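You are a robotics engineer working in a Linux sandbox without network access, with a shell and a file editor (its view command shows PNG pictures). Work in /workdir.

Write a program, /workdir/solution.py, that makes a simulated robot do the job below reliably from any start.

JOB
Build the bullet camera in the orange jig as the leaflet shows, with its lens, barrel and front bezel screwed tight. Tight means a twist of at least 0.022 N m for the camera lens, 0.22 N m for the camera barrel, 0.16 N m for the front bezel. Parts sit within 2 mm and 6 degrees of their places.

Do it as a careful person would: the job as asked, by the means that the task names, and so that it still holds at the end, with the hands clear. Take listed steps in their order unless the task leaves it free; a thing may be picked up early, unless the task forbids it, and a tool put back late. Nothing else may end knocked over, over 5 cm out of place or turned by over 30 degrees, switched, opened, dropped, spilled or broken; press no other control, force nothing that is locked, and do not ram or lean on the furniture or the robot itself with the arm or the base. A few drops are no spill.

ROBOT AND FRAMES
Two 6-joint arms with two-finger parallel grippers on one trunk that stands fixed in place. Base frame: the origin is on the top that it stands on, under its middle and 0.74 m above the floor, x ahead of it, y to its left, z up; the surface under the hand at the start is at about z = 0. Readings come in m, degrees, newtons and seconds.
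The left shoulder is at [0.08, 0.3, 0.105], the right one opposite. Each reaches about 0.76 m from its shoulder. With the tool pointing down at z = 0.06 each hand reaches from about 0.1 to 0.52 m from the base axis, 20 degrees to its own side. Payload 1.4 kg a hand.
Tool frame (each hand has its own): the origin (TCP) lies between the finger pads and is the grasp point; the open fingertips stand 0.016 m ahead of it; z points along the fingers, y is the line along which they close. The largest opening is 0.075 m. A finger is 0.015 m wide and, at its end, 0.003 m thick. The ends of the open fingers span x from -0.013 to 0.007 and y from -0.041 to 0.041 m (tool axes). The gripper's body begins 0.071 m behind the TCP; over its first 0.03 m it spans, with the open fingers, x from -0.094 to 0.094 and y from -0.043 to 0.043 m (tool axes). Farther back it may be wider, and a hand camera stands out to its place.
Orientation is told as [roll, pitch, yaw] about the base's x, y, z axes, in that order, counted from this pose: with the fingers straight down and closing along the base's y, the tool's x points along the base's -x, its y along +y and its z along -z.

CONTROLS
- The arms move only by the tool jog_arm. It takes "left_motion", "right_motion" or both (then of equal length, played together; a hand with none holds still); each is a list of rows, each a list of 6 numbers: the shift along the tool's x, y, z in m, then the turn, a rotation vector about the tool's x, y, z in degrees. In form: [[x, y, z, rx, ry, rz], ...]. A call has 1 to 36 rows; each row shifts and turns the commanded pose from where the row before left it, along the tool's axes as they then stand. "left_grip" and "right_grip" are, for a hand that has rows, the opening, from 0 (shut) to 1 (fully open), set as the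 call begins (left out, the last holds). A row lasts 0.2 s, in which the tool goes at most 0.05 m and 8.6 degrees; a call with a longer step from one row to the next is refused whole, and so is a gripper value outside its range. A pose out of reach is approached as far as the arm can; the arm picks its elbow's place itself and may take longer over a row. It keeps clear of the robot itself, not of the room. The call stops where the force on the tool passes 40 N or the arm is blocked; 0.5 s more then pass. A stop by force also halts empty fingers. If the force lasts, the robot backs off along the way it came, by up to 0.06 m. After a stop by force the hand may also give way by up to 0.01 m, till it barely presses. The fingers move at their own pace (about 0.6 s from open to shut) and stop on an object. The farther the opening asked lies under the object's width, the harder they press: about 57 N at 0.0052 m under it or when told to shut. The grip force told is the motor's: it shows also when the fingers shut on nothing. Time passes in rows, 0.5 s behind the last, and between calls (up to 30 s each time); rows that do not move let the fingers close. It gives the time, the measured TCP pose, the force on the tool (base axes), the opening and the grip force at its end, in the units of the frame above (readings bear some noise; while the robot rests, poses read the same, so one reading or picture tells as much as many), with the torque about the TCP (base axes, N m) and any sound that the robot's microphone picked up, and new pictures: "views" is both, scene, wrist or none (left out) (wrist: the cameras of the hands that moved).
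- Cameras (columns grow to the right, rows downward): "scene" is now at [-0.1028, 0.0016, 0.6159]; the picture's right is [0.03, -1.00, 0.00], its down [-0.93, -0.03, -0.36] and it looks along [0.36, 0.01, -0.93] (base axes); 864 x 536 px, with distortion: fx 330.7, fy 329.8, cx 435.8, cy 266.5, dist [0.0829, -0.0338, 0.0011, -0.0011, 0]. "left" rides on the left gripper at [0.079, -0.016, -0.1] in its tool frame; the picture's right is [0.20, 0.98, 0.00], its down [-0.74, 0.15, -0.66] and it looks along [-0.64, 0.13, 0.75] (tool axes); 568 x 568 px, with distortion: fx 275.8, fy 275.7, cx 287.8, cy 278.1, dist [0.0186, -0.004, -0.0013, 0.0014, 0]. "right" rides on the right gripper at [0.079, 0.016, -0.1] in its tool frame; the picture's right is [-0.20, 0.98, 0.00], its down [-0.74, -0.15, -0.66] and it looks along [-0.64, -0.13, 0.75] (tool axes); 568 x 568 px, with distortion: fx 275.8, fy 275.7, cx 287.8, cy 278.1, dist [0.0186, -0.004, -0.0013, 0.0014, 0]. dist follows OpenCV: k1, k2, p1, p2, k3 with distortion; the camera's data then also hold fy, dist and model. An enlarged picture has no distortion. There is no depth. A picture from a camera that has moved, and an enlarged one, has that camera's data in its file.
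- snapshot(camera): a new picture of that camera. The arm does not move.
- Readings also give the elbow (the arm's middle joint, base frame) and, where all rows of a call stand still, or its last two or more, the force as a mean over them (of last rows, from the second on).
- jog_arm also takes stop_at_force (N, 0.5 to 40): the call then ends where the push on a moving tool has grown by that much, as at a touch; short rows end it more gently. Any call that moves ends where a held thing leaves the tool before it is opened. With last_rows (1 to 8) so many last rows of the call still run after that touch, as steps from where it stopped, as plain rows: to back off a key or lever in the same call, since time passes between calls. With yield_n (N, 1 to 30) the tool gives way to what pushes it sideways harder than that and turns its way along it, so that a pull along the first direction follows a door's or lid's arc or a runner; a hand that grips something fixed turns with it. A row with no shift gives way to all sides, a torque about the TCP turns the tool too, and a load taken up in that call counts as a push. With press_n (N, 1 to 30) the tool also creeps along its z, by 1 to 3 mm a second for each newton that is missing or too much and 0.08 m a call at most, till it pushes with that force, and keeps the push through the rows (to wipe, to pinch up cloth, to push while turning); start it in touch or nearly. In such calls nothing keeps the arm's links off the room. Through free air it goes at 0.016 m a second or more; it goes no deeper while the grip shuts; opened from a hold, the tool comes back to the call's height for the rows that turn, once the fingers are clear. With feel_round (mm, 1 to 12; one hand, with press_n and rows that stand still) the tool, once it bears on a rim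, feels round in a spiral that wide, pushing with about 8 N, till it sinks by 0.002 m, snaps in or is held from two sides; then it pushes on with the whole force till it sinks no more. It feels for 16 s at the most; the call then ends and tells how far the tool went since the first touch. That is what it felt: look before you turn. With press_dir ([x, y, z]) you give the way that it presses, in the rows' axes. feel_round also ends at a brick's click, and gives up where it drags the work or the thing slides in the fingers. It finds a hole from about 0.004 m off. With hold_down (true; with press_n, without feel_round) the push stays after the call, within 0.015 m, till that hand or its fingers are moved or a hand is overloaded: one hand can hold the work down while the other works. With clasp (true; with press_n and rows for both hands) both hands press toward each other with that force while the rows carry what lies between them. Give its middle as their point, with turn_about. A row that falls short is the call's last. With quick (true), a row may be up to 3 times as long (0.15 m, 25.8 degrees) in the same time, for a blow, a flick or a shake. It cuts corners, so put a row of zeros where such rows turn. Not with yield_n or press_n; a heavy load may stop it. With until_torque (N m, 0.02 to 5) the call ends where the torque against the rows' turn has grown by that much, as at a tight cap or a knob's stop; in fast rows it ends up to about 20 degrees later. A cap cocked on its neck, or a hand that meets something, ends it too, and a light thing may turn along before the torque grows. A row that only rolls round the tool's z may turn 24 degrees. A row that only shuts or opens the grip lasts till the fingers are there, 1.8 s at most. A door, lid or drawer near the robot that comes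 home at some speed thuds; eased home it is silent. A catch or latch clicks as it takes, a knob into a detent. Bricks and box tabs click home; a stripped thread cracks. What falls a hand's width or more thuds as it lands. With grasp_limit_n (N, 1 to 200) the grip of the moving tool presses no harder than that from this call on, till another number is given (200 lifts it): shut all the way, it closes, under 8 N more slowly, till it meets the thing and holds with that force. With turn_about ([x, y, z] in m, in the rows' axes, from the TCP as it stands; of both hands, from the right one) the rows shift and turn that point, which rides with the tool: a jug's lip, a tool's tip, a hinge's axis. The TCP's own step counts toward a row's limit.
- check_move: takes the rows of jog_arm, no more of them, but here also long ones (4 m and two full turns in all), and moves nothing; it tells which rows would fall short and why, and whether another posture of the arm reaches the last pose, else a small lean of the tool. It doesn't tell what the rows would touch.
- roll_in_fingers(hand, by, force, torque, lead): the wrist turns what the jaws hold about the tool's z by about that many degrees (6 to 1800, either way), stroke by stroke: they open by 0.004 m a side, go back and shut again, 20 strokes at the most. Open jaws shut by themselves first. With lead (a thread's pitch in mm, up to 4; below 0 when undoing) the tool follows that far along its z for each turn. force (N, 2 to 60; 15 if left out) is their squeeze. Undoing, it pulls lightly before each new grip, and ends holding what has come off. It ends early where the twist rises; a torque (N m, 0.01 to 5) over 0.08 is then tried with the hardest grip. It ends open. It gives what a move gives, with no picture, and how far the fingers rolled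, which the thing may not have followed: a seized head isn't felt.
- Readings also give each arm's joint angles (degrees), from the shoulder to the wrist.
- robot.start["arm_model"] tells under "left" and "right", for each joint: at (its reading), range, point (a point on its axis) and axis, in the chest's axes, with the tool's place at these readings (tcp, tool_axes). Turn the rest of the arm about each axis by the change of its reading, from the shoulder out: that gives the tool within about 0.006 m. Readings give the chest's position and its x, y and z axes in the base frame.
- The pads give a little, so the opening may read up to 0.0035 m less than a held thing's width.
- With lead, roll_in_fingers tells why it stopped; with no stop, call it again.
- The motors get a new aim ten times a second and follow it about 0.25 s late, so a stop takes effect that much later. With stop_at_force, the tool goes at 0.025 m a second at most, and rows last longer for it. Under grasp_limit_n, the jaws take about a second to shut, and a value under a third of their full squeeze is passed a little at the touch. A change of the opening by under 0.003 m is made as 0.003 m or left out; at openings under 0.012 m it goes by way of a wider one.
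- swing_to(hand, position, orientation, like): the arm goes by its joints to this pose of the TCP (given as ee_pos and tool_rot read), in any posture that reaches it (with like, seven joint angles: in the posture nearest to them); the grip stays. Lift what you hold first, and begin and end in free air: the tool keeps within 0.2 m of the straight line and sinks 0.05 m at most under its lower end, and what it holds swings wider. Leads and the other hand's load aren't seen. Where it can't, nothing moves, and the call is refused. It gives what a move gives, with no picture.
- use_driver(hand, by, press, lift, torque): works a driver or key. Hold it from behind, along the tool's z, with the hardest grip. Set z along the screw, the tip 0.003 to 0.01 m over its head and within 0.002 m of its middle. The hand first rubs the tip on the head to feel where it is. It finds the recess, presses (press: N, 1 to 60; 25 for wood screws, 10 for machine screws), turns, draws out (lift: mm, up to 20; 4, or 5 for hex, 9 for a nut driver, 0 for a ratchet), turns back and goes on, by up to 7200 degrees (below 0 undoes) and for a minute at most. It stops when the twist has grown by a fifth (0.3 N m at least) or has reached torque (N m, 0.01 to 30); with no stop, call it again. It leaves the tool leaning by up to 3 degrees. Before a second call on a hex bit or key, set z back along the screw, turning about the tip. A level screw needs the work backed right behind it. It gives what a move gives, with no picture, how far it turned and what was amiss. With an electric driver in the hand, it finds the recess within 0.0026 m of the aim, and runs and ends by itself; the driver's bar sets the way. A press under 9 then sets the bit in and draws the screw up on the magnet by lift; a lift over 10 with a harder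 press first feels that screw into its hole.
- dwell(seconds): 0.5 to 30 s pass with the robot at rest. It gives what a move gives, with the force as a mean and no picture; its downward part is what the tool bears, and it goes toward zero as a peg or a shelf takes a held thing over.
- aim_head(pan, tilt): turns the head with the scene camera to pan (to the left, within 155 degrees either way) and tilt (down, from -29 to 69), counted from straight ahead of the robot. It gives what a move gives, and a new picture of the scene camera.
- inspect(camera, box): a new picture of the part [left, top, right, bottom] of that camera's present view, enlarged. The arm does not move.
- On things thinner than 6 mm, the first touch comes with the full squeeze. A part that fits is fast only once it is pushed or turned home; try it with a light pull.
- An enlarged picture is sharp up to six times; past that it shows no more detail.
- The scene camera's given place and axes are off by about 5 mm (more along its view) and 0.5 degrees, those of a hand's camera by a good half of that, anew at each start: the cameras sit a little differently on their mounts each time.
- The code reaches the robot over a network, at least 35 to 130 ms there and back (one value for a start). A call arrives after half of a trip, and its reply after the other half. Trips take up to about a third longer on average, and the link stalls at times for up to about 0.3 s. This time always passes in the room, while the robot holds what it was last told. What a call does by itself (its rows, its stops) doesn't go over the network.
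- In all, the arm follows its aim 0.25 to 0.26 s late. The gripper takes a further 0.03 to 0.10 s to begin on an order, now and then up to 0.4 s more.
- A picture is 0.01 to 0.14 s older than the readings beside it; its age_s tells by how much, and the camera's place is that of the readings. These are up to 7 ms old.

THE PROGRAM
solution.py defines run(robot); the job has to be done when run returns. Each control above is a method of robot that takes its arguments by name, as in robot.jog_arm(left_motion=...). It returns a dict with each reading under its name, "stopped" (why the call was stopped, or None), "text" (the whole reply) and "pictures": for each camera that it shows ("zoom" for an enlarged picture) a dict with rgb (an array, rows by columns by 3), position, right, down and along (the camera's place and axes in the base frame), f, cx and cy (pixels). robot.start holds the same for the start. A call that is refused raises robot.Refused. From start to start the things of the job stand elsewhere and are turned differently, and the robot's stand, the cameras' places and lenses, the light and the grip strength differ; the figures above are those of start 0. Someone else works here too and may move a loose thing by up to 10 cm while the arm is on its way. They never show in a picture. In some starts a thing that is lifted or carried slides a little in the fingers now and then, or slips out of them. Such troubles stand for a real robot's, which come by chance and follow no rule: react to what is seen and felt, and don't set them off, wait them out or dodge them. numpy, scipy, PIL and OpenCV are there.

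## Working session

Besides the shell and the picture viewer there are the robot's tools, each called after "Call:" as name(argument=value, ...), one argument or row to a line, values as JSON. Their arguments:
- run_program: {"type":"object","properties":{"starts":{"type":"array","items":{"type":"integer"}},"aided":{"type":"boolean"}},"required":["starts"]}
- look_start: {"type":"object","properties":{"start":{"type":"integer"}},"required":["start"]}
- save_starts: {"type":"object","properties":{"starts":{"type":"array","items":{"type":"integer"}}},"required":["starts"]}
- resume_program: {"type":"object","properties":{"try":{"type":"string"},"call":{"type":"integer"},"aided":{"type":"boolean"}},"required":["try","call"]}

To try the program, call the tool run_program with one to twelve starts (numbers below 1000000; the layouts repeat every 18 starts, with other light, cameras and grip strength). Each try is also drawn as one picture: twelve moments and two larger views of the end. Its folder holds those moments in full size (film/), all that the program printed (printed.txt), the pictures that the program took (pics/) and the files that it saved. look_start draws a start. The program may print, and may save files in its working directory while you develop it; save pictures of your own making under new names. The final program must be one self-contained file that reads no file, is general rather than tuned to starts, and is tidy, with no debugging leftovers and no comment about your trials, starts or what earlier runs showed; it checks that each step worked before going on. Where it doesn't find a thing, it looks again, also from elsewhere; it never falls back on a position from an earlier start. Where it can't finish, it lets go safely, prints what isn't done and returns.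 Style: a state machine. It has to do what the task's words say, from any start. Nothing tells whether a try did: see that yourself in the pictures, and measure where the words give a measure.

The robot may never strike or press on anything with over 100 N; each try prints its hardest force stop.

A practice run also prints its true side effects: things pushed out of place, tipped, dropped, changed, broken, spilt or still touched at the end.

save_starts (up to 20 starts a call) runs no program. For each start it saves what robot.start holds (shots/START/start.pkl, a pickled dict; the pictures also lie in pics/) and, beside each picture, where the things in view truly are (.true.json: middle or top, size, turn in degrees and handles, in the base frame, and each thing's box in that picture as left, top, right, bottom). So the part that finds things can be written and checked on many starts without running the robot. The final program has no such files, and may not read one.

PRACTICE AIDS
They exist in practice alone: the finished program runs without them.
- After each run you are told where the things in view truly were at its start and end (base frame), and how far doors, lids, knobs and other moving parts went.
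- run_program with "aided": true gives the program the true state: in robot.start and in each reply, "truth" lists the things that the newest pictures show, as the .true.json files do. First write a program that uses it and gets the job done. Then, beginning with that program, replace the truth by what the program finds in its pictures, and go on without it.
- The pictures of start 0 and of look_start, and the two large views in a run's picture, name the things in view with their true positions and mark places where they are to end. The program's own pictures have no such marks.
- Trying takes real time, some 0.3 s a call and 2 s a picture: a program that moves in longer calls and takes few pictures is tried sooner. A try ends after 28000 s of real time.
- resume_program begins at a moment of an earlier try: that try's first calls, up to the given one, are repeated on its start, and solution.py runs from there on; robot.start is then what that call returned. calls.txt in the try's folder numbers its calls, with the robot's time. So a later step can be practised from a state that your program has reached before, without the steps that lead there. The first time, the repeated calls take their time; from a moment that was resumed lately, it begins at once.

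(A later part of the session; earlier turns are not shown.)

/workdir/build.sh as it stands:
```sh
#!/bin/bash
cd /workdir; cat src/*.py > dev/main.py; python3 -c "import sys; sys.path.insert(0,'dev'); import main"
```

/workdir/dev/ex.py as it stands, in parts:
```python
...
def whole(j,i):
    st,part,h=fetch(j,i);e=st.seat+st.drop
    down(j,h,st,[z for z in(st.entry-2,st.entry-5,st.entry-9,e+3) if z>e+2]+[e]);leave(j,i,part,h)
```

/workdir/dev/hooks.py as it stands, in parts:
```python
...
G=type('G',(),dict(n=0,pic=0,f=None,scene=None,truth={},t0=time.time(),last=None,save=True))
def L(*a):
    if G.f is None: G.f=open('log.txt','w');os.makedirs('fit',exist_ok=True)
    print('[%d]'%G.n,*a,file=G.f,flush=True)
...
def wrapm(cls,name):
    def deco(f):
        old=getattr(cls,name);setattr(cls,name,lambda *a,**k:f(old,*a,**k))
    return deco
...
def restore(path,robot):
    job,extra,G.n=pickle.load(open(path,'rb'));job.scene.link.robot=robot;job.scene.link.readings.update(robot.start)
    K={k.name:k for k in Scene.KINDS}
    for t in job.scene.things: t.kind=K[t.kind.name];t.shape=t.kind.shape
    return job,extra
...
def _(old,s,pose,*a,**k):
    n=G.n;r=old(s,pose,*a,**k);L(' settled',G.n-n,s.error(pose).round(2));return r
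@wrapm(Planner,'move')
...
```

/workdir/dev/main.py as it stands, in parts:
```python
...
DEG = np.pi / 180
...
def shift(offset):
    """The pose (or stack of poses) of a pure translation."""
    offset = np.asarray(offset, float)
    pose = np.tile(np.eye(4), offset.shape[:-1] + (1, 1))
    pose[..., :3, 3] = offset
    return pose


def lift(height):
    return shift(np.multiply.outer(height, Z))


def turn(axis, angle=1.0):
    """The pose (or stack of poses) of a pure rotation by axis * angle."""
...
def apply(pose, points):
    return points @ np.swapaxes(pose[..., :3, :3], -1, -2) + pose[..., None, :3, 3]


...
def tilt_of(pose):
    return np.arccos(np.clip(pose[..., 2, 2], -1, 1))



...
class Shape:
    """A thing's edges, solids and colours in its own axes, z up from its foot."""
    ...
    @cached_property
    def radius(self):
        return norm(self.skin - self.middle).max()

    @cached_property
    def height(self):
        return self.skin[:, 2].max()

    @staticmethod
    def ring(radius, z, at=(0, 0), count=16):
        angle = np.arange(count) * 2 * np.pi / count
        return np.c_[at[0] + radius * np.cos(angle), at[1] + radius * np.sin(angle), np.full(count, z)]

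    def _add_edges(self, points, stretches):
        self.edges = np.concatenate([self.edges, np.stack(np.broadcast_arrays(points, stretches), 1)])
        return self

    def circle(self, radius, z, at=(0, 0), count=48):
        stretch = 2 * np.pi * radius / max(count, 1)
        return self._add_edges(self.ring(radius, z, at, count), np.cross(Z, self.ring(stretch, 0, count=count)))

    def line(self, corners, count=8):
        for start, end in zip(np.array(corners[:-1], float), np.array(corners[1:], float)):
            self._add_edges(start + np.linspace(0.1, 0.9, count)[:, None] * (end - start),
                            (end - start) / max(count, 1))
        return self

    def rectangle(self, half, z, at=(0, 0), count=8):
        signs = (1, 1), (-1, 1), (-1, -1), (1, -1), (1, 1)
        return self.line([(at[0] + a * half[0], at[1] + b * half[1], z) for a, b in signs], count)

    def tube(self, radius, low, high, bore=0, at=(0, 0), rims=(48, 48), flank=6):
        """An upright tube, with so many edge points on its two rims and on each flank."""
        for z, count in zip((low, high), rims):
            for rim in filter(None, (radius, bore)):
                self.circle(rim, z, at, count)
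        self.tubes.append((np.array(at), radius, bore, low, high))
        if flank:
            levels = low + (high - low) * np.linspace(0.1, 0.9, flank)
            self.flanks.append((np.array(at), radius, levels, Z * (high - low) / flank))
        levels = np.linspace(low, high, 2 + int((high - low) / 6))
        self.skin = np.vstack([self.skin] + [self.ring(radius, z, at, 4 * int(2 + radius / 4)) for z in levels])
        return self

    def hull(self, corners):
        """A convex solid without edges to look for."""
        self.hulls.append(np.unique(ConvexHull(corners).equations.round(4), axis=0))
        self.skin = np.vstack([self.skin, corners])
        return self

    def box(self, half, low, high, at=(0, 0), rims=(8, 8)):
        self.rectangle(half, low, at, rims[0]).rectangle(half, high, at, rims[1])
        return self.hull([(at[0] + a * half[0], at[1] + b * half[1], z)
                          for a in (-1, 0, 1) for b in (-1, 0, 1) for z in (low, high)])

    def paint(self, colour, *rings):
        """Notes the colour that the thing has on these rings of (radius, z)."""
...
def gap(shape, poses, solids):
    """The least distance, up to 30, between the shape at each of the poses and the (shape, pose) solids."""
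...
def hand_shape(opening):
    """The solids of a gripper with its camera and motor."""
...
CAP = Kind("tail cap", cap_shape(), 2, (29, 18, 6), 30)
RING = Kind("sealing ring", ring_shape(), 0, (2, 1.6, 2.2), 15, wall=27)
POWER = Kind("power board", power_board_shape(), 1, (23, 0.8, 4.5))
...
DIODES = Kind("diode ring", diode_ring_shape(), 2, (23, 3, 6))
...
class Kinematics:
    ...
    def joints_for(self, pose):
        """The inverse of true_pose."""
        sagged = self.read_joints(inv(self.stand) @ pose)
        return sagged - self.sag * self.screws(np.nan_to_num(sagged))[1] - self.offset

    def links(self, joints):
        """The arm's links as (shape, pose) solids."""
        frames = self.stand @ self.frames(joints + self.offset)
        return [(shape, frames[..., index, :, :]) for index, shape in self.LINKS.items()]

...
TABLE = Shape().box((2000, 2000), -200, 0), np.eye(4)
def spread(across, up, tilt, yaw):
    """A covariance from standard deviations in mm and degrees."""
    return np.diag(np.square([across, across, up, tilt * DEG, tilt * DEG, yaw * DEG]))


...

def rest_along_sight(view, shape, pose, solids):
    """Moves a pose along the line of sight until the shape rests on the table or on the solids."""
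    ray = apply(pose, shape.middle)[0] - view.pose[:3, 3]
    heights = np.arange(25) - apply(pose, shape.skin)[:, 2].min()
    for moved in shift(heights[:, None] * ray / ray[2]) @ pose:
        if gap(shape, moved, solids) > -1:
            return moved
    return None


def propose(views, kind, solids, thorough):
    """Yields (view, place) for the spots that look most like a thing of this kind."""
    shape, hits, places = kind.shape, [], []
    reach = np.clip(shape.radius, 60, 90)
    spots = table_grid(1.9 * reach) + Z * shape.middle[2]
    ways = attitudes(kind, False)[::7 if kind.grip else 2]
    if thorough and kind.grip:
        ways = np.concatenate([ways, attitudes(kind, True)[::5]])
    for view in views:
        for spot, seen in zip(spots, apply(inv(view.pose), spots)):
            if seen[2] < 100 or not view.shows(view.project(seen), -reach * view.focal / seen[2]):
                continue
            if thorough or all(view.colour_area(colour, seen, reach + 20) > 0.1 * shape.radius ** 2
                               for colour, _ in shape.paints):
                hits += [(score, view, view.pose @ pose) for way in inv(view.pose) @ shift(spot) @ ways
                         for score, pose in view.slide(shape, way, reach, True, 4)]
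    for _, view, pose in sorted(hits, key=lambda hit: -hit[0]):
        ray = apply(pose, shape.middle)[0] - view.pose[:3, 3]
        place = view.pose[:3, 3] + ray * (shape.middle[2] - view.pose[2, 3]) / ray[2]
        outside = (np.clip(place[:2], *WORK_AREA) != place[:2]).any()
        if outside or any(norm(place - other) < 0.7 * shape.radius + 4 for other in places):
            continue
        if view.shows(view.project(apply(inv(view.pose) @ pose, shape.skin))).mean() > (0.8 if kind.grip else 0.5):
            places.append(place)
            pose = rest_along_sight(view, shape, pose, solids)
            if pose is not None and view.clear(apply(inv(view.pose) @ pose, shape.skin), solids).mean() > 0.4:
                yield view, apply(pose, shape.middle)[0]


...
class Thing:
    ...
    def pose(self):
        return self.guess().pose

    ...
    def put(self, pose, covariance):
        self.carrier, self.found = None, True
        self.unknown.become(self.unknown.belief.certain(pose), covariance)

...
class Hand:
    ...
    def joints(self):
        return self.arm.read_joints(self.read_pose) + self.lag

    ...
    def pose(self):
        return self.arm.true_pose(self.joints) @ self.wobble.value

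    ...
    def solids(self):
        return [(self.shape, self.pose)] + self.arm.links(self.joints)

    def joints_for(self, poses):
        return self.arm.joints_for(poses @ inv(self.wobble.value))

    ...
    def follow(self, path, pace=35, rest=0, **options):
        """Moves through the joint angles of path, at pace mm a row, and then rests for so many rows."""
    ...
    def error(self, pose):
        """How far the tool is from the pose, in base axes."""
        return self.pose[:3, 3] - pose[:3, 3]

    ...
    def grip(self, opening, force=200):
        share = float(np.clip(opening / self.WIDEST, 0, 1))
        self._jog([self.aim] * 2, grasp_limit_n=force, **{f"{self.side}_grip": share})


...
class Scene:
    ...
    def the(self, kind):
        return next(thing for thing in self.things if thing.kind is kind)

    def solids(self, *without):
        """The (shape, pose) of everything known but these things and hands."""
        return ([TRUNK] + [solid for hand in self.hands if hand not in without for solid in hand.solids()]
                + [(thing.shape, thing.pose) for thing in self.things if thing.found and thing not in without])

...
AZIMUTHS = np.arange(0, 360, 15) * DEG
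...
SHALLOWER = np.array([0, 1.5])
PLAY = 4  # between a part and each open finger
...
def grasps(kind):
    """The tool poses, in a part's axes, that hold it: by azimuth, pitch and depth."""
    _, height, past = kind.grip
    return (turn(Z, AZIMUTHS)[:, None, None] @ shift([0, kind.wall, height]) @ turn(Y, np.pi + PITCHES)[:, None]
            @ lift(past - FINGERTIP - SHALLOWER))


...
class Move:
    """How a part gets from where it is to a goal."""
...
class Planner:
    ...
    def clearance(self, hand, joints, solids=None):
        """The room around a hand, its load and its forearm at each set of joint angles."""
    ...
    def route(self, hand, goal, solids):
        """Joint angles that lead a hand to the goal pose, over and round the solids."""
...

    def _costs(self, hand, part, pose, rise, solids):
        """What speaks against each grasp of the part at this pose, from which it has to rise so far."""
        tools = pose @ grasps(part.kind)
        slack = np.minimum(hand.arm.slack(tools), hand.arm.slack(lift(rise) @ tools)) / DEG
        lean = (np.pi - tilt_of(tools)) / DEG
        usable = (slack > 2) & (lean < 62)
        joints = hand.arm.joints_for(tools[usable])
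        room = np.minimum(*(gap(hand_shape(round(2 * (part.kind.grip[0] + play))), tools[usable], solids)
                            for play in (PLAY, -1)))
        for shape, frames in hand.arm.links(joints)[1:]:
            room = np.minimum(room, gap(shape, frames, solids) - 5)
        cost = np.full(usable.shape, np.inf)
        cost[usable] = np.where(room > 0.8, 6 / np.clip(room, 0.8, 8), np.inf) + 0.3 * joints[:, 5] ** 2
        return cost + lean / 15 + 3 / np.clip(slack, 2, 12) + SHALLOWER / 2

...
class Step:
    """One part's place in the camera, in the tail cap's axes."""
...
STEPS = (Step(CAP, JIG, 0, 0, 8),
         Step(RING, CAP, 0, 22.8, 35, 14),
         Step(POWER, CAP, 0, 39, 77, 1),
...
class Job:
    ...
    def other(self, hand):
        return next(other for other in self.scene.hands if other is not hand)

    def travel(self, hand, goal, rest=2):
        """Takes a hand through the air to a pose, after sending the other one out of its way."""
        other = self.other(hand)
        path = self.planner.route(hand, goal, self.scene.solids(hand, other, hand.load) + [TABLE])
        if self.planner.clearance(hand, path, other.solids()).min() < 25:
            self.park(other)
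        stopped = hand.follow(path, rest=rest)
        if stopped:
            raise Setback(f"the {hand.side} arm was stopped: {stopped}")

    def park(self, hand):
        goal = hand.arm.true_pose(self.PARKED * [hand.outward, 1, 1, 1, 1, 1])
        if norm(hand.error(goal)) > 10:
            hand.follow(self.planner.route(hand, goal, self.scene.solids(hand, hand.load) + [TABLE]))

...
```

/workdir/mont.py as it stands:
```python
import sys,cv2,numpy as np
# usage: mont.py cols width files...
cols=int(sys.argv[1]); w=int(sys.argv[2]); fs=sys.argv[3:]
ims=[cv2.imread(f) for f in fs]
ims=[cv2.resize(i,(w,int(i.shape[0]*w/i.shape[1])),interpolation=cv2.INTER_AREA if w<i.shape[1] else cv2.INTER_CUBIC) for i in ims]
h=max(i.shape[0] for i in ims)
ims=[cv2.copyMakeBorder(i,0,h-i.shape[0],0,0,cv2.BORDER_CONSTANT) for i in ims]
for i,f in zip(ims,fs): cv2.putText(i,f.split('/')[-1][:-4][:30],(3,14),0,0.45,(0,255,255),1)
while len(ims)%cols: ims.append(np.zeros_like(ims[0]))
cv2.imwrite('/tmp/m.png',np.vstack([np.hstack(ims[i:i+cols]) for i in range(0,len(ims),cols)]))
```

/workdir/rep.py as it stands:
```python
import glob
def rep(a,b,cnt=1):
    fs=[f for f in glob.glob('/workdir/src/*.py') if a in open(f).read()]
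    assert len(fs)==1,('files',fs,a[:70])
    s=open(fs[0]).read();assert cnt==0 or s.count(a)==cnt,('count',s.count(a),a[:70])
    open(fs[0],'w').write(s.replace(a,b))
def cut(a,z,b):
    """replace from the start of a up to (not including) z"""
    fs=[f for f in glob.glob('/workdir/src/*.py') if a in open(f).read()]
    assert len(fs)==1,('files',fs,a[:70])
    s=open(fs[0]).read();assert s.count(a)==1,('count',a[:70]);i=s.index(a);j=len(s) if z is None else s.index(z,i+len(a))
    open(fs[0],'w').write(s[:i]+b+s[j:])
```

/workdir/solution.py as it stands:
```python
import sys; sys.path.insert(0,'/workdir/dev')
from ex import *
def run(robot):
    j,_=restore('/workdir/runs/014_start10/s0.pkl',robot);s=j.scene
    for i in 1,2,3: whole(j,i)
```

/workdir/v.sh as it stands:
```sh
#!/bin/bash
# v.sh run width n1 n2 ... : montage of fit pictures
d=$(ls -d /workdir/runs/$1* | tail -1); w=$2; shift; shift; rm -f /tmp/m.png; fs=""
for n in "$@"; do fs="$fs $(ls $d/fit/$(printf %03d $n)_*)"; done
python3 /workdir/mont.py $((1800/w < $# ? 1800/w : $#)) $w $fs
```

```bash
cd /workdir && cat > lg.sh <<'E'
#!/bin/bash
# lg.sh [run] [width]: log of the last (or given) run; plain jogs are left out unless ALL=1
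d=$(ls -d /workdir/runs/$1* | tail -1); cat $d/log.txt | sed "s/'grasp_limit_n'/lim/; s/'left_grip'/g/; s/'right_grip'/g/; s/  */ /g; s/\[ /[/g; s/ \]/]/g; s/\['stop.*//" | awk -v all=$ALL '/^\[[0-9]*\] jog [lr] [0-9]* F/ && !/stop|reach/ && !all {p=$0; next} /^\[[0-9]*\] z / && p {sub(/.* F /,"F ",p); sub(/ t .*/,"",p); $0=$0" "p} {print; p=""}' | cut -c1-${2:-200}
E
./lg.sh
```

```text
[89] plan sealing ring 6.9 6.3s ('left', 'lean 0', '[8. 6. 121. 52. 0. 7.]', '[-41. 19. 97. 64. 1. 3.]')
[92] see l sealing ring True s0.89 v0.92 m2.0 [-2.4 1.2 -6.8] [299.5 306. 16.8] t0.4 y-0.0 #1
[93] jog l 2 {lim: 200, g: 0.16} F [0.9, 1.5, 1.0] [-0.03, 0.0, 0.01] w12.0 0.0 t 179.6 
[94] settled 1 [-0.04 -0.05 1.21]
[95] see l sealing ring True s0.88 v0.90 m1.6 [0.6 0.3 -0.2] [299.4 306.3 17.] t0.1 y-0.0 #2
[96] settled 0 [-0.14 0.06 0.21]
[97] jog l 2 {lim: 15, g: 0.0} F [-0.7, -0.9, -0.5] [-0.02, 0.01, -0.01] w3.0 17.7 t 183.7 
[99] see l sealing ring True s0.92 v0.84 m2.5 [0.5 0.9 -0.9] [299.2 306.4 38.4] t1.9 y0.1 #3
[99] TRUTH [296. 308. 39.] t2 y-96.0
[101] see l tail cap True s0.83 v0.91 m2.8 [1.7 0.8 0.1] [281.4 78.1 10.3] t0.3 y-89.7 #4
[101] see l sealing ring True s0.92 v0.84 m0.7 [0.1 -0. -0.5] [279.2 77.5 96.3] t0.4 y-44.8 #5
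[105] see l sealing ring True s0.88 v0.83 m4.1 [-0.2 -0.5 0.8] [138.6 472.2 144.1] t2.5 y74.2 #6
[106] see r tail cap True s0.82 v0.94 m2.2 [-1.3 0.9 -1.1] [281.4 78.1 10.3] t0.2 y-89.7 #7
[106] see r sealing ring True s0.76 v0.82 m3.1 [-0.4 -1.8 -0.3] [139. 472. 143.5] t2.5 y74.2 #8
[106] TRUTH [137. 474. 143.] t2 y-21.0 [278. 80. 49.] t0 y90.0
```

```bash
cd /workdir && python3 - <<'E'
from rep import *
cut("        path = self.planner.route(hand, goal, self.scene.solids(hand, other, hand.load) + [TABLE])","        stopped = hand.follow(path, rest=rest)","""        path = self.planner.route(hand, goal, self.scene.solids(hand, other, hand.load) + [TABLE])
        if self.planner.clearance(hand, path, other.solids()).min() < 25:
            if other.load:
                path = self.planner.route(hand, goal, self.scene.solids(hand) + [TABLE])
            else:
                self.park(other)
""")
E
./build.sh; cat >> dev/hooks.py <<'E'
def guarded(f):
    def run(robot):
        try: f(robot)
        except Exception as e: L(traceback.format_exc());builtins.print('EXC',repr(e))
    return run
@wrapm(Planner,'route')
def _(old,s,hand,goal,solids,*a,**k):
    t=time.time();p=old(s,hand,goal,solids,*a,**k);t=time.time()-t;r=s.clearance(hand,p,solids)
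    if t>1.5 or r.min()<min(r[0],r[-1],18)-1: L(' route',hand.side,'%.1fs'%t,r[0].round(),r.min().round(),r[-1].round())
    return p
E
sed -i 's/^def run/@guarded\ndef run/' solution.py
```

```text
(no output)
```

Call:
resume_program(
  try="014_start10",
  call=89,
  aided=true,
)

```text
start 10: the program ran to its end; ended at 226 s after 34 calls; force stops 0; side effects: none; picture: runs/020_start10/film.png
truly, at the start (base frame, m): tail cap middle [0.389, -0.106, 0.039], turned -26.0 degrees; sealing ring middle [0.296, 0.307, 0.018], turned -96.0 degrees; power board middle [0.204, 0.228, 0.021], turned -96.0 degrees; sensor board middle [0.375, 0.039, 0.007], turned -68.0 degrees; diode ring middle [0.287, 0.219, 0.019], turned -96.0 degrees; lens hood middle [0.207, 0.08, 0.009], turned 81.0 degrees; brass spacer middle [0.111, -0.101, 0.006], turned 99.0 degrees; nylon spacer middle [0.214, 0.018, 0.007], turned -37.0 degrees; brass spacer middle [0.14, 0.084, 0.006], turned -100.0 degrees; nylon spacer middle [0.457, -0.108, 0.007], turned 22.0 degrees; camera lens middle [0.241, -0.179, 0.024], turned 87.0 degrees; camera barrel middle [0.407, -0.207, 0.033], turned 78.0 degrees; front bezel middle [0.413, 0.163, 0.007], turned -17.0 degrees; ribbed parts board middle [0.25, 0.268, 0.008], turned -96.0 degrees; leaflet middle [0.581, 0.139, 0.133], turned -88.0 degrees; peg board middle [0.268, -0.13, 0.008], turned -93.0 degrees
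truly, at the end (base frame, m): tail cap middle [0.278, 0.08, 0.049], turned 90.0 degrees; sealing ring middle [0.279, 0.08, 0.035], turned -140.0 degrees; power board middle [0.204, 0.228, 0.021], turned -96.0 degrees; sensor board middle [0.375, 0.039, 0.007], turned -68.0 degrees; diode ring middle [0.287, 0.219, 0.019], turned -96.0 degrees; lens hood middle [0.207, 0.08, 0.009], turned 81.0 degrees; brass spacer middle [0.111, -0.101, 0.006], turned 99.0 degrees; nylon spacer middle [0.214, 0.018, 0.007], turned -37.0 degrees; brass spacer middle [0.14, 0.084, 0.006], turned -100.0 degrees; nylon spacer middle [0.457, -0.108, 0.007], turned 22.0 degrees; camera lens middle [0.241, -0.179, 0.024], turned 87.0 degrees; camera barrel middle [0.407, -0.207, 0.033], turned 78.0 degrees; front bezel middle [0.413, 0.163, 0.007], turned -17.0 degrees; peg board middle [0.268, -0.13, 0.008], turned -93.0 degrees; ribbed parts board middle [0.25, 0.268, 0.008], turned -96.0 degrees; leaflet middle [0.581, 0.139, 0.133], turned -88.0 degrees
EXC ValueError('matmul: Input operand 1 does not have enough dimensions (has 0, gufunc core with signature (n?,k),(k,m?)->(n?,m?) requires 1)')
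```

```bash
cd /workdir && ./lg.sh | tail -n +10
```

```text
[102] see l tail cap True s0.84 v0.92 m2.4 [1.3 0.9 -0.] [281.3 78.1 10.3] t0.2 y-89.8 #4
[102] see l sealing ring True s0.93 v0.82 m1.1 [0. -0.1 0.1] [278.5 77.9 96.4] t0.5 y-44.8 #5
[103] route right 2.9s 30.0 30.0 30.0
[105] see l tail cap True s0.77 v0.79 m3.1 [-1.1 0.6 -0.8] [281.3 78. 10.3] t0.2 y-89.8 #6
[105] see l sealing ring True s0.92 v0.76 m2.0 [-0. -0.2 0.2] [280. 80. 47.5] t0.4 y-44.9 #7
[106] see r tail cap True s0.78 v0.76 m2.3 [-1.1 1.1 -1.7] [281.3 77.9 10.3] t0.1 y-89.8 #8
[106] see r sealing ring True s0.74 v0.81 m1.0 [0.4 0.1 -0.8] [280.1 80. 47.5] t0.5 y-44.9 #9
[106] TRUTH [277. 82. 49.] t1 y-140.0 [278. 80. 49.] t0 y90.0
[111] settled 5 [-0.2 -0.9 -0.16]
[112] see l tail cap True s0.78 v0.77 m0.8 [0.3 -0.1 -0.1] [281.4 77.9 10.3] t0.2 y-89.8 #10
[112] see l sealing ring True s0.92 v0.77 m1.5 [-0. -0.2 0.2] [281. 76.7 46.8] t0.3 y-44.8 #11
[117] settled 5 [-0.35 0.77 -0.11]
[117] CHECKPOINT h1
[118] z 39.8 [0.21 -0.16 -0.43] F [-1.7, 1.5, -2.0] [-0.03, -0.03, 0.03] w3.0 18.1
[119] z 36.8 [-0.61 0.89 0.6] F [2.6, -2.2, 0.0] [0.02, 0.06, 0.02] w3.0 18.0
[120] jog l 2 {lim: 200, g: 0.16} F [0.2, -0.6, 0.5] [0.05, 0.0, -0.03] w12.0 0.0 t 222.4 
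[122] see l tail cap True s0.81 v0.80 m1.5 [-0.8 -0. -0.2] [281.4 77.9 10.3] t0.2 y-89.8 #12
[122] see l sealing ring True s0.67 v0.66 m3.8 [-0.5 -8.2 9.2] [280.5 79.3 37.] t0.8 y-44.7 #13
[123] see r tail cap True s0.77 v0.85 m1.0 [0.2 0.2 -0.6] [281.4 77.8 10.3] t0.2 y-89.8 #14
[123] see r sealing ring True s0.75 v0.58 m3.3 [-0.8 -3.4 -0.6] [281.5 78. 33.8] t0.3 y-44.7 #15
[123] TRUTH [279. 80. 35.] t0 y-140.0 rel [-0.2 0.1 23.4] t0.4 y45.1
[123] CHECKPOINT s1
[123] plan power board inf 9.6s None
[123] Traceback (most recent call last):
 File "/workdir/dev/hooks.py", line 70, in run
 try: f(robot)
 ~^^^^^^^
 File "solution.py", line 6, in run
 for i in 1,2,3: whole(j,i)
 ~~~~~^^^^^
 File "/workdir/dev/ex.py", line 19, in whole
 st,part,h=fetch(j,i);e=st.seat+st.drop
 ~~~~~^^^^^
 File "/workdir/dev/ex.py", line 13, in fetch
 j.pick(part,m);L('TRUTH',TR(st.kind.name));j.hover(part,m,st);L('TRUTH',TR(st.kind.name),TR('tail cap'))
 ~~~~~~^^^^^^^^
 File "/workdir/dev/main.py", line 1424, in pick
 self.travel(hand, self.planner.raised(hand, part.pose @ move.grasp, top + 15))
 ~~~~~~~~~~^~~~~~~~~~~~
ValueError: matmul: Input operand 1 does not have enough dimensions (has 0, gufunc core with signature (n?,k),(k,m?)->(n?,m?) requires 1)
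```

```bash
cd /workdir && python3 - <<'E'
from rep import *
cut("def rest_along_sight(","def propose(",'''def rest_along_sight(view, shape, pose, solids):
    """Moves a pose along the line of sight until the shape rests on the table or on the solids."""
    ray = apply(pose, shape.middle)[0] - view.pose[:3, 3]
    skin = apply(pose, shape.skin)
    column = Shape().hull(np.vstack([skin, skin + 25 * Z]))
    for step in shift((np.arange(25) - skin[:, 2].min())[:, None] * ray / ray[2]):
        if gap(column, step, solids) > -1.5:
            return step @ pose
    return None


''')
rep("2 + int((high - low) / 6))","2 + int((high - low) / max(6, radius / 2)))")
rep("at, 4 * int(2 + radius / 4)) for z in levels])","at, 4 * int(2 + radius / 5)) for z in levels])")
cut("    def _costs(self",None,'''    @staticmethod
    def _strain(hand, tools, rise):
        """What speaks against each tool pose, from which the hand has to rise so far, for the arm."""
        slack = np.minimum(hand.arm.slack(tools), hand.arm.slack(lift(rise) @ tools)) / DEG
        lean = (np.pi - tilt_of(tools)) / DEG
        cost = lean / 15 + 3 / np.clip(slack, 2, 12) + 0.3 * hand.arm.joints_for(tools)[..., 5] ** 2
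        return np.where((slack > 2) & (lean < 62), cost, np.inf)

    @staticmethod
    def _crowding(hand, kind, tools, solids):
        """What speaks against each tool pose for lack of room, with the fingers open and shut."""
        room = np.minimum(*(gap(hand_shape(round(2 * (kind.grip[0] + play))), tools, solids) for play in (PLAY, 0)))
        for shape, frames in hand.arm.links(hand.arm.joints_for(tools))[1:]:
            room = np.minimum(room, gap(shape, frames, solids) - 5)
        return np.where(room > 0.7, 6 / np.clip(room, 0.7, 8) - 0.75, np.inf)

    def move(self, part, start, goal, rise):
        """The best Move of a part from start to goal, which it has to come down to by rise."""
        solids = self.scene.solids(part, *self.scene.hands) + [TABLE]
        holds, count = grasps(part.kind), len(AZIMUTHS)
        twists = np.arange(0, count, count // (part.kind.symmetry or count))
        ends = (np.arange(count) + twists[:, None]) % count
        best = Move(np.inf, None, None, None)
        for hand in self.scene.hands:
            tools = np.array([start @ holds, goal @ holds])
            costs = np.array([self._strain(hand, *end) for end in zip(tools, (25, rise))]) + SHALLOWER / 2
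            unchecked = np.isfinite(costs)
            while True:
                totals = costs[0] + costs[1][ends]
                twist, *hold = np.unravel_index(np.argsort(totals, None)[:40], totals.shape)
                chosen = np.zeros_like(unchecked)
                chosen[0][tuple(hold)] = chosen[1][ends[twist, hold[0]], hold[1], hold[2]] = True
                chosen &= unchecked
                if totals.min() >= best.cost or not chosen.any():
                    break
                costs[chosen] += self._crowding(hand, part.kind, tools[chosen], solids)
                unchecked &= ~chosen
            if totals.min() < best.cost:
                best = Move(totals.min(), hand, holds[tuple(hold)][0], goal @ turn(Z, AZIMUTHS[twists[twist[0]]]))
        return best
''')
rep("Step(RING, CAP, 0, 22.8, 35, 14)","Step(RING, CAP, 0, 23.2, 35, 13)")
E
./build.sh; python3 - <<'E'
s=open('/workdir/dev/hooks.py').read()
s=s.replace("""    n=G.n;r=old(s,pose,*a,**k);L(' settled',G.n-n,s.error(pose).round(2));return r""","""    G.target=pose;G.errs=[polar(s,pose)]
    try: return old(s,pose,*a,**k)
    finally: L(' settled',*G.errs);G.target=None
G.target=None
def polar(h,pose): return (turn(Z,-h.joints[0])[:3,:3]@h.error(pose)).round(1)
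@wrapm(Hand,'_jog')
def _(old,s,*a,**k):
    r=old(s,*a,**k)
    if G.target is not None: G.errs+=[polar(s,G.target),'%.2f'%(s.lag[0]/DEG)]
    return r""")
s=s.replace("L(traceback.format_exc())","L('EXC',repr(e),[(f.name,f.lineno) for f in traceback.extract_tb(e.__traceback__) if f.name not in('_','<lambda>')])")
open('/workdir/dev/hooks.py','w').write(s)
E
cat > solution.py <<'E'
import sys; sys.path.insert(0,'/workdir/dev')
from ex import *
@guarded
def run(robot):
    j,_=restore('/workdir/runs/020_start10/s1.pkl',robot);s=j.scene
    for k in POWER,DIODES: t=s.the(k);t.put(shift([-3,-2,16-t.pose[2,3]])@t.pose,spread(3,1,2,2))
    for i in 2,3,4,5: whole(j,i)
E
```

```text
(no output)
```

Call:
resume_program(
  try="020_start10",
  call=123,
  aided=true,
)

```text
start 10: the program ran to its end; ended at 436 s after 132 calls; force stops 0; side effects: none; picture: runs/021_start10/film.png
truly, at the start (base frame, m): tail cap middle [0.389, -0.106, 0.039], turned -26.0 degrees; sealing ring middle [0.296, 0.307, 0.018], turned -96.0 degrees; power board middle [0.204, 0.228, 0.021], turned -96.0 degrees; sensor board middle [0.375, 0.039, 0.007], turned -68.0 degrees; diode ring middle [0.287, 0.219, 0.019], turned -96.0 degrees; lens hood middle [0.207, 0.08, 0.009], turned 81.0 degrees; brass spacer middle [0.111, -0.101, 0.006], turned 99.0 degrees; nylon spacer middle [0.214, 0.018, 0.007], turned -37.0 degrees; brass spacer middle [0.14, 0.084, 0.006], turned -100.0 degrees; nylon spacer middle [0.457, -0.108, 0.007], turned 22.0 degrees; camera lens middle [0.241, -0.179, 0.024], turned 87.0 degrees; camera barrel middle [0.407, -0.207, 0.033], turned 78.0 degrees; front bezel middle [0.413, 0.163, 0.007], turned -17.0 degrees; ribbed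 parts board middle [0.25, 0.268, 0.008], turned -96.0 degrees; leaflet middle [0.581, 0.139, 0.133], turned -88.0 degrees; peg board middle [0.268, -0.13, 0.008], turned -93.0 degrees
truly, at the end (base frame, m): tail cap middle [0.278, 0.08, 0.049], turned 90.0 degrees; sealing ring middle [0.279, 0.079, 0.035], turned -140.0 degrees; power board middle [0.278, 0.079, 0.054], turned -90.0 degrees; sensor board middle [0.278, 0.079, 0.094], turned -99.0 degrees; diode ring middle [0.287, 0.219, 0.019], turned -96.0 degrees; lens hood middle [0.207, 0.08, 0.009], turned 81.0 degrees; brass spacer middle [0.271, 0.061, 0.057], turned 69.0 degrees; nylon spacer middle [0.214, 0.018, 0.007], turned -37.0 degrees; brass spacer middle [0.279, 0.096, 0.057], turned -102.0 degrees; nylon spacer middle [0.457, -0.108, 0.007], turned 22.0 degrees; camera barrel middle [0.407, -0.207, 0.033], turned 78.0 degrees; front bezel middle [0.413, 0.163, 0.007], turned -17.0 degrees; peg board middle [0.268, -0.13, 0.008], turned -93.0 degrees; ribbed parts board middle [0.25, 0.268, 0.008], turned -96.0 degrees; leaflet middle [0.581, 0.139, 0.133], turned -88.0 degrees; output plug middle [0.31, 0.492, 0.019], turned -90.0 degrees
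```

```bash
cd /workdir && ./lg.sh
```

```text
[123] plan power board 4.0 1.6s ('left', 'lean 0', '[-25. -12. 138. 53. 1. -6.]', '[-42. 17. 99. 63. 1. -28.]')
[125] see l power board True s0.77 v0.86 m0.3 [-0.5 0.9 0.6] [206.8 226.5 16.1] t0.0 y-95.9 #1
[126] jog l 2 {lim: 200, g: 0.72} F [-0.4, -1.0, 0.3] [0.0, -0.01, 0.03] w54.0 0.0 t 230.8 
[127] settled [-3.1 -3.1 9.6] [0.4 -0.2 0.2] -0.15
[128] see l power board True s0.82 v1.00 m2.1 [-0.9 0.1 -0.3] [206.7 226.2 16.3] t0.0 y-95.9 #2
[131] settled [0.2 0.8 -0.1] [0.2 0.8 -0.] 0.01 [0.1 -0.1 0.] -0.12
[132] jog l 2 {lim: 20, g: 0.0} F [0.4, 1.1, 0.1] [0.01, 0.0, 0.02] w45.0 16.0 t 237.6 
[134] see l power board True s0.72 v0.93 m0.3 [0.2 0.1 -0.1] [206. 226.2 37.8] t0.2 y-95.8 #3
[134] TRUTH [203. 228. 43.] t0 y-96.0
[137] see l tail cap True s0.76 v0.64 m1.4 [0.6 0.4 -0.] [281.3 78. 10.4] t0.2 y-89.8 #4
[137] see l power board True s0.73 v0.93 m0.3 [-0. -0. 0.2] [282.9 79. 97.6] t0.5 y-90.0 #5
[140] see l tail cap True s0.74 v0.58 m2.2 [-0.6 0.1 0.1] [281.3 78. 10.4] t0.2 y-89.8 #6
[140] see l power board True s0.72 v0.93 m0.6 [-0. 0. -0.1] [280.8 79.5 92.8] t0.3 y-90.1 #7
[141] see r tail cap True s0.77 v0.76 m1.9 [-1.1 0.8 -2.1] [281.3 78. 10.4] t0.2 y-89.8 #8
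[141] see r power board True s0.78 v0.41 m1.2 [0. 0.8 0.7] [280.6 79.5 93.4] t0.3 y-90.1 #9
[141] TRUTH [278. 82. 98.] t1 y-90.0 [278. 80. 49.] t0 y90.0
[144] settled [-1.4 0.7 4.6] [-0.9 -0.8 2.] 0.15 [-0.7 -0.1 0.9] -0.15 [0.2 0.2 0.3] 0.15
[145] see l tail cap True s0.76 v0.64 m1.1 [0.1 -0.1 -0.5] [281.4 78. 10.3] t0.2 y-89.8 #10
[145] see l power board True s0.70 v0.93 m0.4 [-0. -0. 0.3] [281.6 78.1 89.2] t0.2 y-89.9 #11
[147] settled [0.4 0.3 0.3] [-0.3 0.1 -0.9] 0.07 [0.4 -0. -0.2] -0.05
[147] CHECKPOINT h2
[148] z 75 [-0.28 0.4 -0.2] F [2.1, 0.0, 1.1] [0.01, -0.03, 0.0] w45.0 16.3
[149] z 72 [-0.14 -0.15 0.37] F [0.3, 0.4, 1.0] [-0.02, 0.03, 0.06] w45.0 15.8
[150] z 68 [-0.04 -0.01 -0.53] F [1.9, -0.4, 0.7] [0.04, 0.0, 0.01] w45.0 15.9
[151] z 43 [0.65 -0.49 1.23] F [-1.6, 2.4, -1.6] [-0.02, 0.0, 0.0] w45.0 16.0
[152] z 40 [-0.62 -0.15 0.52] F [0.7, -0.4, -0.1] [0.02, -0.01, -0.01] w45.0 15.9
[153] jog l 2 {lim: 200, g: 0.72} F [0.8, -0.3, -0.4] [0.0, -0.01, 0.01] w54.0 0.1 t 274.2 
[155] see l tail cap True s0.84 v0.56 m2.0 [-0.8 -0.5 -1.1] [281.4 78. 10.3] t0.2 y-89.8 #12
[155] see l power board True s0.71 v0.92 m1.0 [-0.4 -1.4 1.] [280.7 78. 49.1] t0.2 y-89.8 #13
[156] see r tail cap True s0.74 v0.62 m0.7 [-0. -0.2 0.2] [281.4 78. 10.3] t0.3 y-89.8 #14
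[156] see r power board True s0.62 v0.91 m0.6 [-0.3 -0. 0.9] [280.6 78. 49.3] t0.1 y-89.8 #15
[156] TRUTH [278. 80. 54.] t0 y-90.0 rel [0. -0.6 39.] t0.3 y0.0
[156] CHECKPOINT s2
[156] plan brass spacer 6.1 4.0s ('right', 'lean 7', '[82. 32. 85. 51. 2. -9.]', '[65. 46. 51. 73. -0. -26.]')
[159] see r brass spacer True s0.81 v1.00 m1.1 [-1.8 0.3 0.8] [143.8 82.7 0.3] t0.3 y0.0 #16
[160] jog r 2 {lim: 200, g: 0.24} F [-0.2, 0.4, 0.0] [0.01, 0.03, -0.02] w17.7 0.1 t 290.5 
[162] settled [-1.7 4.8 13.8] [-0.5 1.3 2.7] 0.15 [-0.9 -0.1 0.7] 0.15
[163] see r brass spacer True s0.85 v1.00 m4.8 [2.2 -0.1 0.5] [142.8 82.8 0.4] t0.0 y0.0 #17
[164] settled [-0.3 -0. 0.5]
[165] jog r 2 {lim: 20, g: 0.0} F [-0.5, 1.8, -0.1] [-0.01, 0.0, 0.02] w8.8 34.1 t 296.4 
[167] see r brass spacer True s0.83 v0.52 m2.4 [0.5 0.2 3.1] [142.4 84.2 18.3] t0.6 y0.0 #18
[167] TRUTH [111. -101. 6.] t0 y99.0 | [140. 84. 24.] t0 y-101.0
[169] see r tail cap True s0.71 v0.55 m3.1 [1.7 1. -0.8] [281.4 78.1 10.4] t0.2 y-89.7 #19
[169] see r brass spacer True s0.69 v0.47 m2.5 [0.2 -0.3 2.5] [280.4 98.7 95.5] t2.8 y0.2 #20
[172] see r tail cap True s0.73 v0.59 m4.0 [-0.8 -0.7 -1.] [281.4 78.1 10.4] t0.2 y-89.8 #21
[172] see r brass spacer True s0.67 v0.51 m2.7 [-0.3 -0.2 2.3] [281.7 103.7 89.6] t0.7 y0.3 #22
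[173] TRUTH [111. -101. 6.] t0 y99.0 | [278. 104. 97.] t1 y-101.0 [278. 80. 49.] t0 y90.0
[178] settled [7.9 2.9 0.7] [1.1 0.9 -4.1] 0.15 [0.4 -0.5 -1.6] 0.15 [0. -0.7 -0.8] -0.15 [0. -0.5 -0.] -0.15 [0. -0.5 -0.] -0.15
[179] see r tail cap True s0.68 v0.67 m3.6 [-0.5 2.2 -2.4] [281.3 78.1 10.4] t0.2 y-89.8 #23
[179] see r brass spacer True s0.72 v0.48 m2.3 [0.1 -0.2 2.3] [280.8 94.7 87.8] t0.6 y0.4 #24
[184] settled [-0.3 0.2 -1.1] [-0. 0.3 1.5] 0.15 [-0.8 0.1 -0.1] -0.13 [-0.8 1.4 0.1] -0.15 [1.1 0.2 1.9] 0.15 [-1.1 0.1 -0.8] 0.14
[184] CHECKPOINT h3
[185] z 75 [0.18 0.5 1.53] F [1.4, 3.0, 2.3] [-0.05, 0.06, 0.04] w8.8 33.9
[186] z 72 [0.42 1.2 0.43] F [2.4, 4.4, 1.7] [-0.02, -0.01, -0.02] w8.8 33.9
[187] z 68 [0.46 0.7 0.08] F [4.4, 11.0, 2.9] [-0.07, -0.02, -0.01] w8.8 34.3
[188] z 43.6 [0.7 0.8 1.] F [2.3, 5.0, 1.0] [0.0, 0.03, 0.02] w8.8 34.8
[189] z 40.6 [0.63 0.57 0.43] F [2.2, 4.2, 0.8] [-0.04, 0.01, 0.02] w8.8 34.3
[190] jog r 2 {lim: 200, g: 0.24} F [-0.1, 0.9, 1.0] [0.06, 0.0, 0.03] w17.7 0.1 t 327.1 
[192] see r tail cap True s0.78 v0.57 m2.1 [0.3 -0.3 -1.3] [281.3 78.2 10.4] t0.2 y-89.8 #25
[192] see r brass spacer True s0.83 v0.58 m1.9 [0.4 -3.4 0.5] [281.6 96.2 48.4] t0.8 y0.2 #26
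[193] TRUTH [111. -101. 6.] t0 y99.0 | [279. 96. 57.] t0 y-101.0 rel [-18. 0.5 38.] t0.5 y90.0
[193] CHECKPOINT s3
[193] plan brass spacer 3.0 1.9s ('left', 'lean 0', '[-84. 41. 72. 65. 2. 5.]', '[-52. 18. 96. 65. 1. 36.]')
[196] see l brass spacer True s0.73 v1.00 m1.4 [2.6 -0.1 3.2] [115.1 -105. -1.4] t0.5 y-0.0 #27
[197] jog l 2 {lim: 200, g: 0.24} F [-0.1, -1.7, -0.4] [-0.01, 0.03, -0.02] w18.0 0.1 t 346.8 
[198] settled [-0.8 -0.9 9.6] [0.5 0. 0.8] -0.15
[199] see l brass spacer True s0.75 v1.00 m3.6 [-1.5 -0.2 0.9] [114.6 -105.2 -1.5] t0.0 y-0.0 #28
[201] settled [0.7 1.2 0.5] [-0.1 0.1 -0.3] 0.15
[202] jog l 2 {lim: 20, g: 0.0} F [0.7, -0.8, 0.9] [0.05, 0.03, 0.01] w8.8 34.9 t 352.7 
[204] see l brass spacer True s0.78 v0.53 m1.9 [0.4 0.4 2.2] [115.9 -105.6 18.5] t1.0 y-0.1 #29
[204] TRUTH [112. -101. 26.] t0 y100.0 | [279. 96. 57.] t0 y-101.0
[206] see l tail cap True s0.72 v0.36 m3.1 [-0.5 0.8 2.3] [281.2 78.1 10.4] t0.2 y-89.8 #30
[206] see l brass spacer True s0.81 v0.51 m3.2 [-0.2 -0.3 4.2] [280.5 58.2 94.8] t1.1 y0.2 #31
[209] see l tail cap True s0.77 v0.54 m1.8 [0.5 0.1 -0.3] [281.2 78.1 10.4] t0.2 y-89.8 #32
[209] see l brass spacer True s0.73 v0.47 m2.8 [-0.1 -0.2 3.3] [280.4 58. 89.3] t0.9 y0.3 #33
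[210] see r tail cap True s0.76 v0.51 m2.4 [-0.4 -0.5 -2.5] [281.3 78.1 10.4] t0.2 y-89.8 #34
[210] see r brass spacer False s0.30 v0.69 m8.1 [0.4 -4. 0.3] [280.5 58. 89.3] t0.9 y0.3 #35
[210] TRUTH [277. 62. 99.] t0 y101.0 | [279. 96. 57.] t0 y-101.0 [278. 79. 49.] t0 y90.0
[212] settled [2.2 -2.5 0.4] [0.8 -0.8 -1.2] -0.15 [0.4 -0.2 0.1] -0.15
[213] see l tail cap True s0.76 v0.50 m1.0 [0. 0.4 -0.5] [281.3 78.1 10.4] t0.2 y-89.8 #36
[213] see l brass spacer True s0.78 v0.51 m2.3 [-0.1 -0.2 2.7] [281.2 60.5 88.6] t0.7 y0.1 #37
[215] settled [0.6 -0.4 -0.3] [0.1 -0.5 0.1] -0.15 [0.1 0.4 -0.4] -0.15
[215] CHECKPOINT h4
[216] z 75 [0.56 0.05 1.41] F [0.2, 0.5, 0.8] [-0.02, 0.03, 0.01] w8.8 34.5
[217] z 72 [-0.34 0.65 0.65] F [4.1, -2.5, 3.3] [-0.05, 0.04, 0.01] w8.8 35.5
[218] z 68 [-0.34 0.77 3.95] F [3.4, -3.7, 9.8] [-0.01, 0.09, 0.01] w8.8 35.0
[219] jog l 2 {lim: 200, g: 0.24} F [-1.2, 1.3, -1.8] [0.05, 0.0, -0.02] w17.7 0.0 t 379.5 
[221] see l tail cap True s0.82 v0.48 m0.7 [0. 0.1 -0.2] [281.3 78.1 10.4] t0.2 y-89.8 #38
[221] see l brass spacer False s0.36 v0.94 m10.2 [-6. -11.2 11.2] [280.9 61.8 82.7] t0.2 y-0.0 #39
[222] see r tail cap True s0.80 v0.59 m2.1 [0.6 0.6 -1.5] [281.3 78.1 10.4] t0.2 y-89.8 #40
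[222] see r brass spacer False s0.34 v1.00 m14.2 [6.9 8.6 3.6] [280.9 61.8 82.7] t0.2 y-0.0 #41
[222] TRUTH [271. 61. 57.] t0 y69.0 | [279. 96. 57.] t0 y-101.0 rel [16.3 -0.2 72.2] t0.1 y89.8
[222] CHECKPOINT s4
[222] plan sensor board 2.0 3.0s ('left', 'lean 0', '[-43. 41. 72. 65. 1. 24.]', '[-51. 15. 97. 67. 1. 38.]')
[225] see l sensor board True s0.75 v0.97 m0.5 [0.3 0.4 0.1] [378.5 37.1 -0.] t0.5 y112.2 #42
[226] jog l 2 {lim: 200, g: 0.36} F [0.6, -0.7, -0.9] [0.02, 0.03, -0.02] w26.7 0.1 t 397.7 
[230] settled [0.6 -0.9 10.8] [-1. -0.7 0.1] -0.09 [1.1 -0.2 0.2] -0.15 [-1. -0.3 -1.2] 0.04 [0.4 -0.3 0.5] 0.12
[231] see l sensor board True s0.76 v0.96 m1.7 [0.1 -0.4 0.] [378.4 37.3 -0.3] t0.1 y112.4 #43
[232] settled [0.2 0.1 -0.1]
[233] jog l 2 {lim: 20, g: 0.0} F [0.2, 0.7, 0.4] [0.03, 0.02, 0.02] w18.0 16.2 t 405.4 
[235] see l sensor board True s0.77 v0.78 m1.5 [0.5 0.7 0.4] [379.2 36.7 22.4] t0.3 y113.3 #44
[235] TRUTH [376. 38. 30.] t0 y-68.0
[237] see l tail cap True s0.73 v0.43 m2.5 [1.3 0.7 -0.6] [281.3 78.1 10.4] t0.2 y-89.8 #45
[237] see l sensor board True s0.72 v0.78 m0.3 [-0. -0. -0.1] [281.5 79. 96.3] t0.3 y90.7 #46
[240] see l tail cap True s0.80 v0.43 m1.0 [-0.1 0.1 -0.3] [281.3 78.1 10.4] t0.2 y-89.8 #47
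[240] see l sensor board True s0.72 v0.76 m0.6 [-0.1 0. -0.3] [282.2 78.9 91.6] t0.4 y90.4 #48
[241] see r tail cap True s0.74 v0.57 m1.1 [-0.6 -0.4 -0.2] [281.3 78.1 10.4] t0.2 y-89.8 #49
[241] see r sensor board True s0.76 v0.73 m2.3 [-0.3 1.5 0.3] [282. 79.5 92.8] t0.3 y90.5 #50
[241] TRUTH [279. 81. 99.] t0 y-91.0 [278. 79. 49.] t0 y90.0
[243] settled [-0.5 1.6 3.9] [0.8 0.1 0.4] 0.15 [0.1 -0.1 0.5] -0.07
[244] see l tail cap True s0.78 v0.45 m2.7 [-0.8 0.7 -0.9] [281.3 78.1 10.4] t0.2 y-89.8 #51
[244] see l sensor board True s0.71 v0.76 m0.5 [-0. -0. 0.5] [281.7 78.3 89.2] t0.3 y90.3 #52
[249] settled [0.2 0.6 0.3] [0.3 0.6 0.3] 0.15 [-0.8 0.4 -1.2] 0.00 [-0.5 -0.1 -0.2] 0.01 [-0.4 -0.1 -0.1] 0.01 [0.5 0.2 0.2] 0.07
[249] CHECKPOINT h5
[250] z 75 [0.53 -0.32 2.1] F [2.5, -2.6, 6.8] [0.0, 0.05, -0.03] w18.0 16.3
[251] z 72 [0.36 0.13 3.69] F [1.6, -2.3, 10.9] [-0.02, 0.05, -0.02] w18.0 16.4
[252] jog l 2 {lim: 200, g: 0.36} F [1.2, -1.2, 1.4] [0.01, 0.01, -0.04] w27.0 0.0 t 433.2 
[254] see l tail cap True s0.80 v0.43 m1.1 [-0.1 0.3 -0.8] [281.3 78.1 10.4] t0.1 y-89.8 #53
[254] see l sensor board True s0.70 v0.94 m2.2 [-0.5 1. -0.1] [281.4 77.7 87.4] t0.2 y87.2 #54
[255] see r tail cap True s0.78 v0.56 m1.9 [0.8 0.3 -1.3] [281.4 78. 10.4] t0.1 y-89.8 #55
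[255] see r sensor board True s0.77 v0.92 m1.8 [-0.4 0.1 0.9] [281.3 77.7 87.5] t0.1 y86.9 #56
[255] TRUTH [278. 79. 94.] t0 y-99.0 rel [0.1 0.1 77.1] t0.2 y176.7
[255] CHECKPOINT s5
```

```bash
cd /workdir && ./v.sh 021 450 17 18 37 36 35 26 43 52 50 54 56 13
```

```text
(no output)
```

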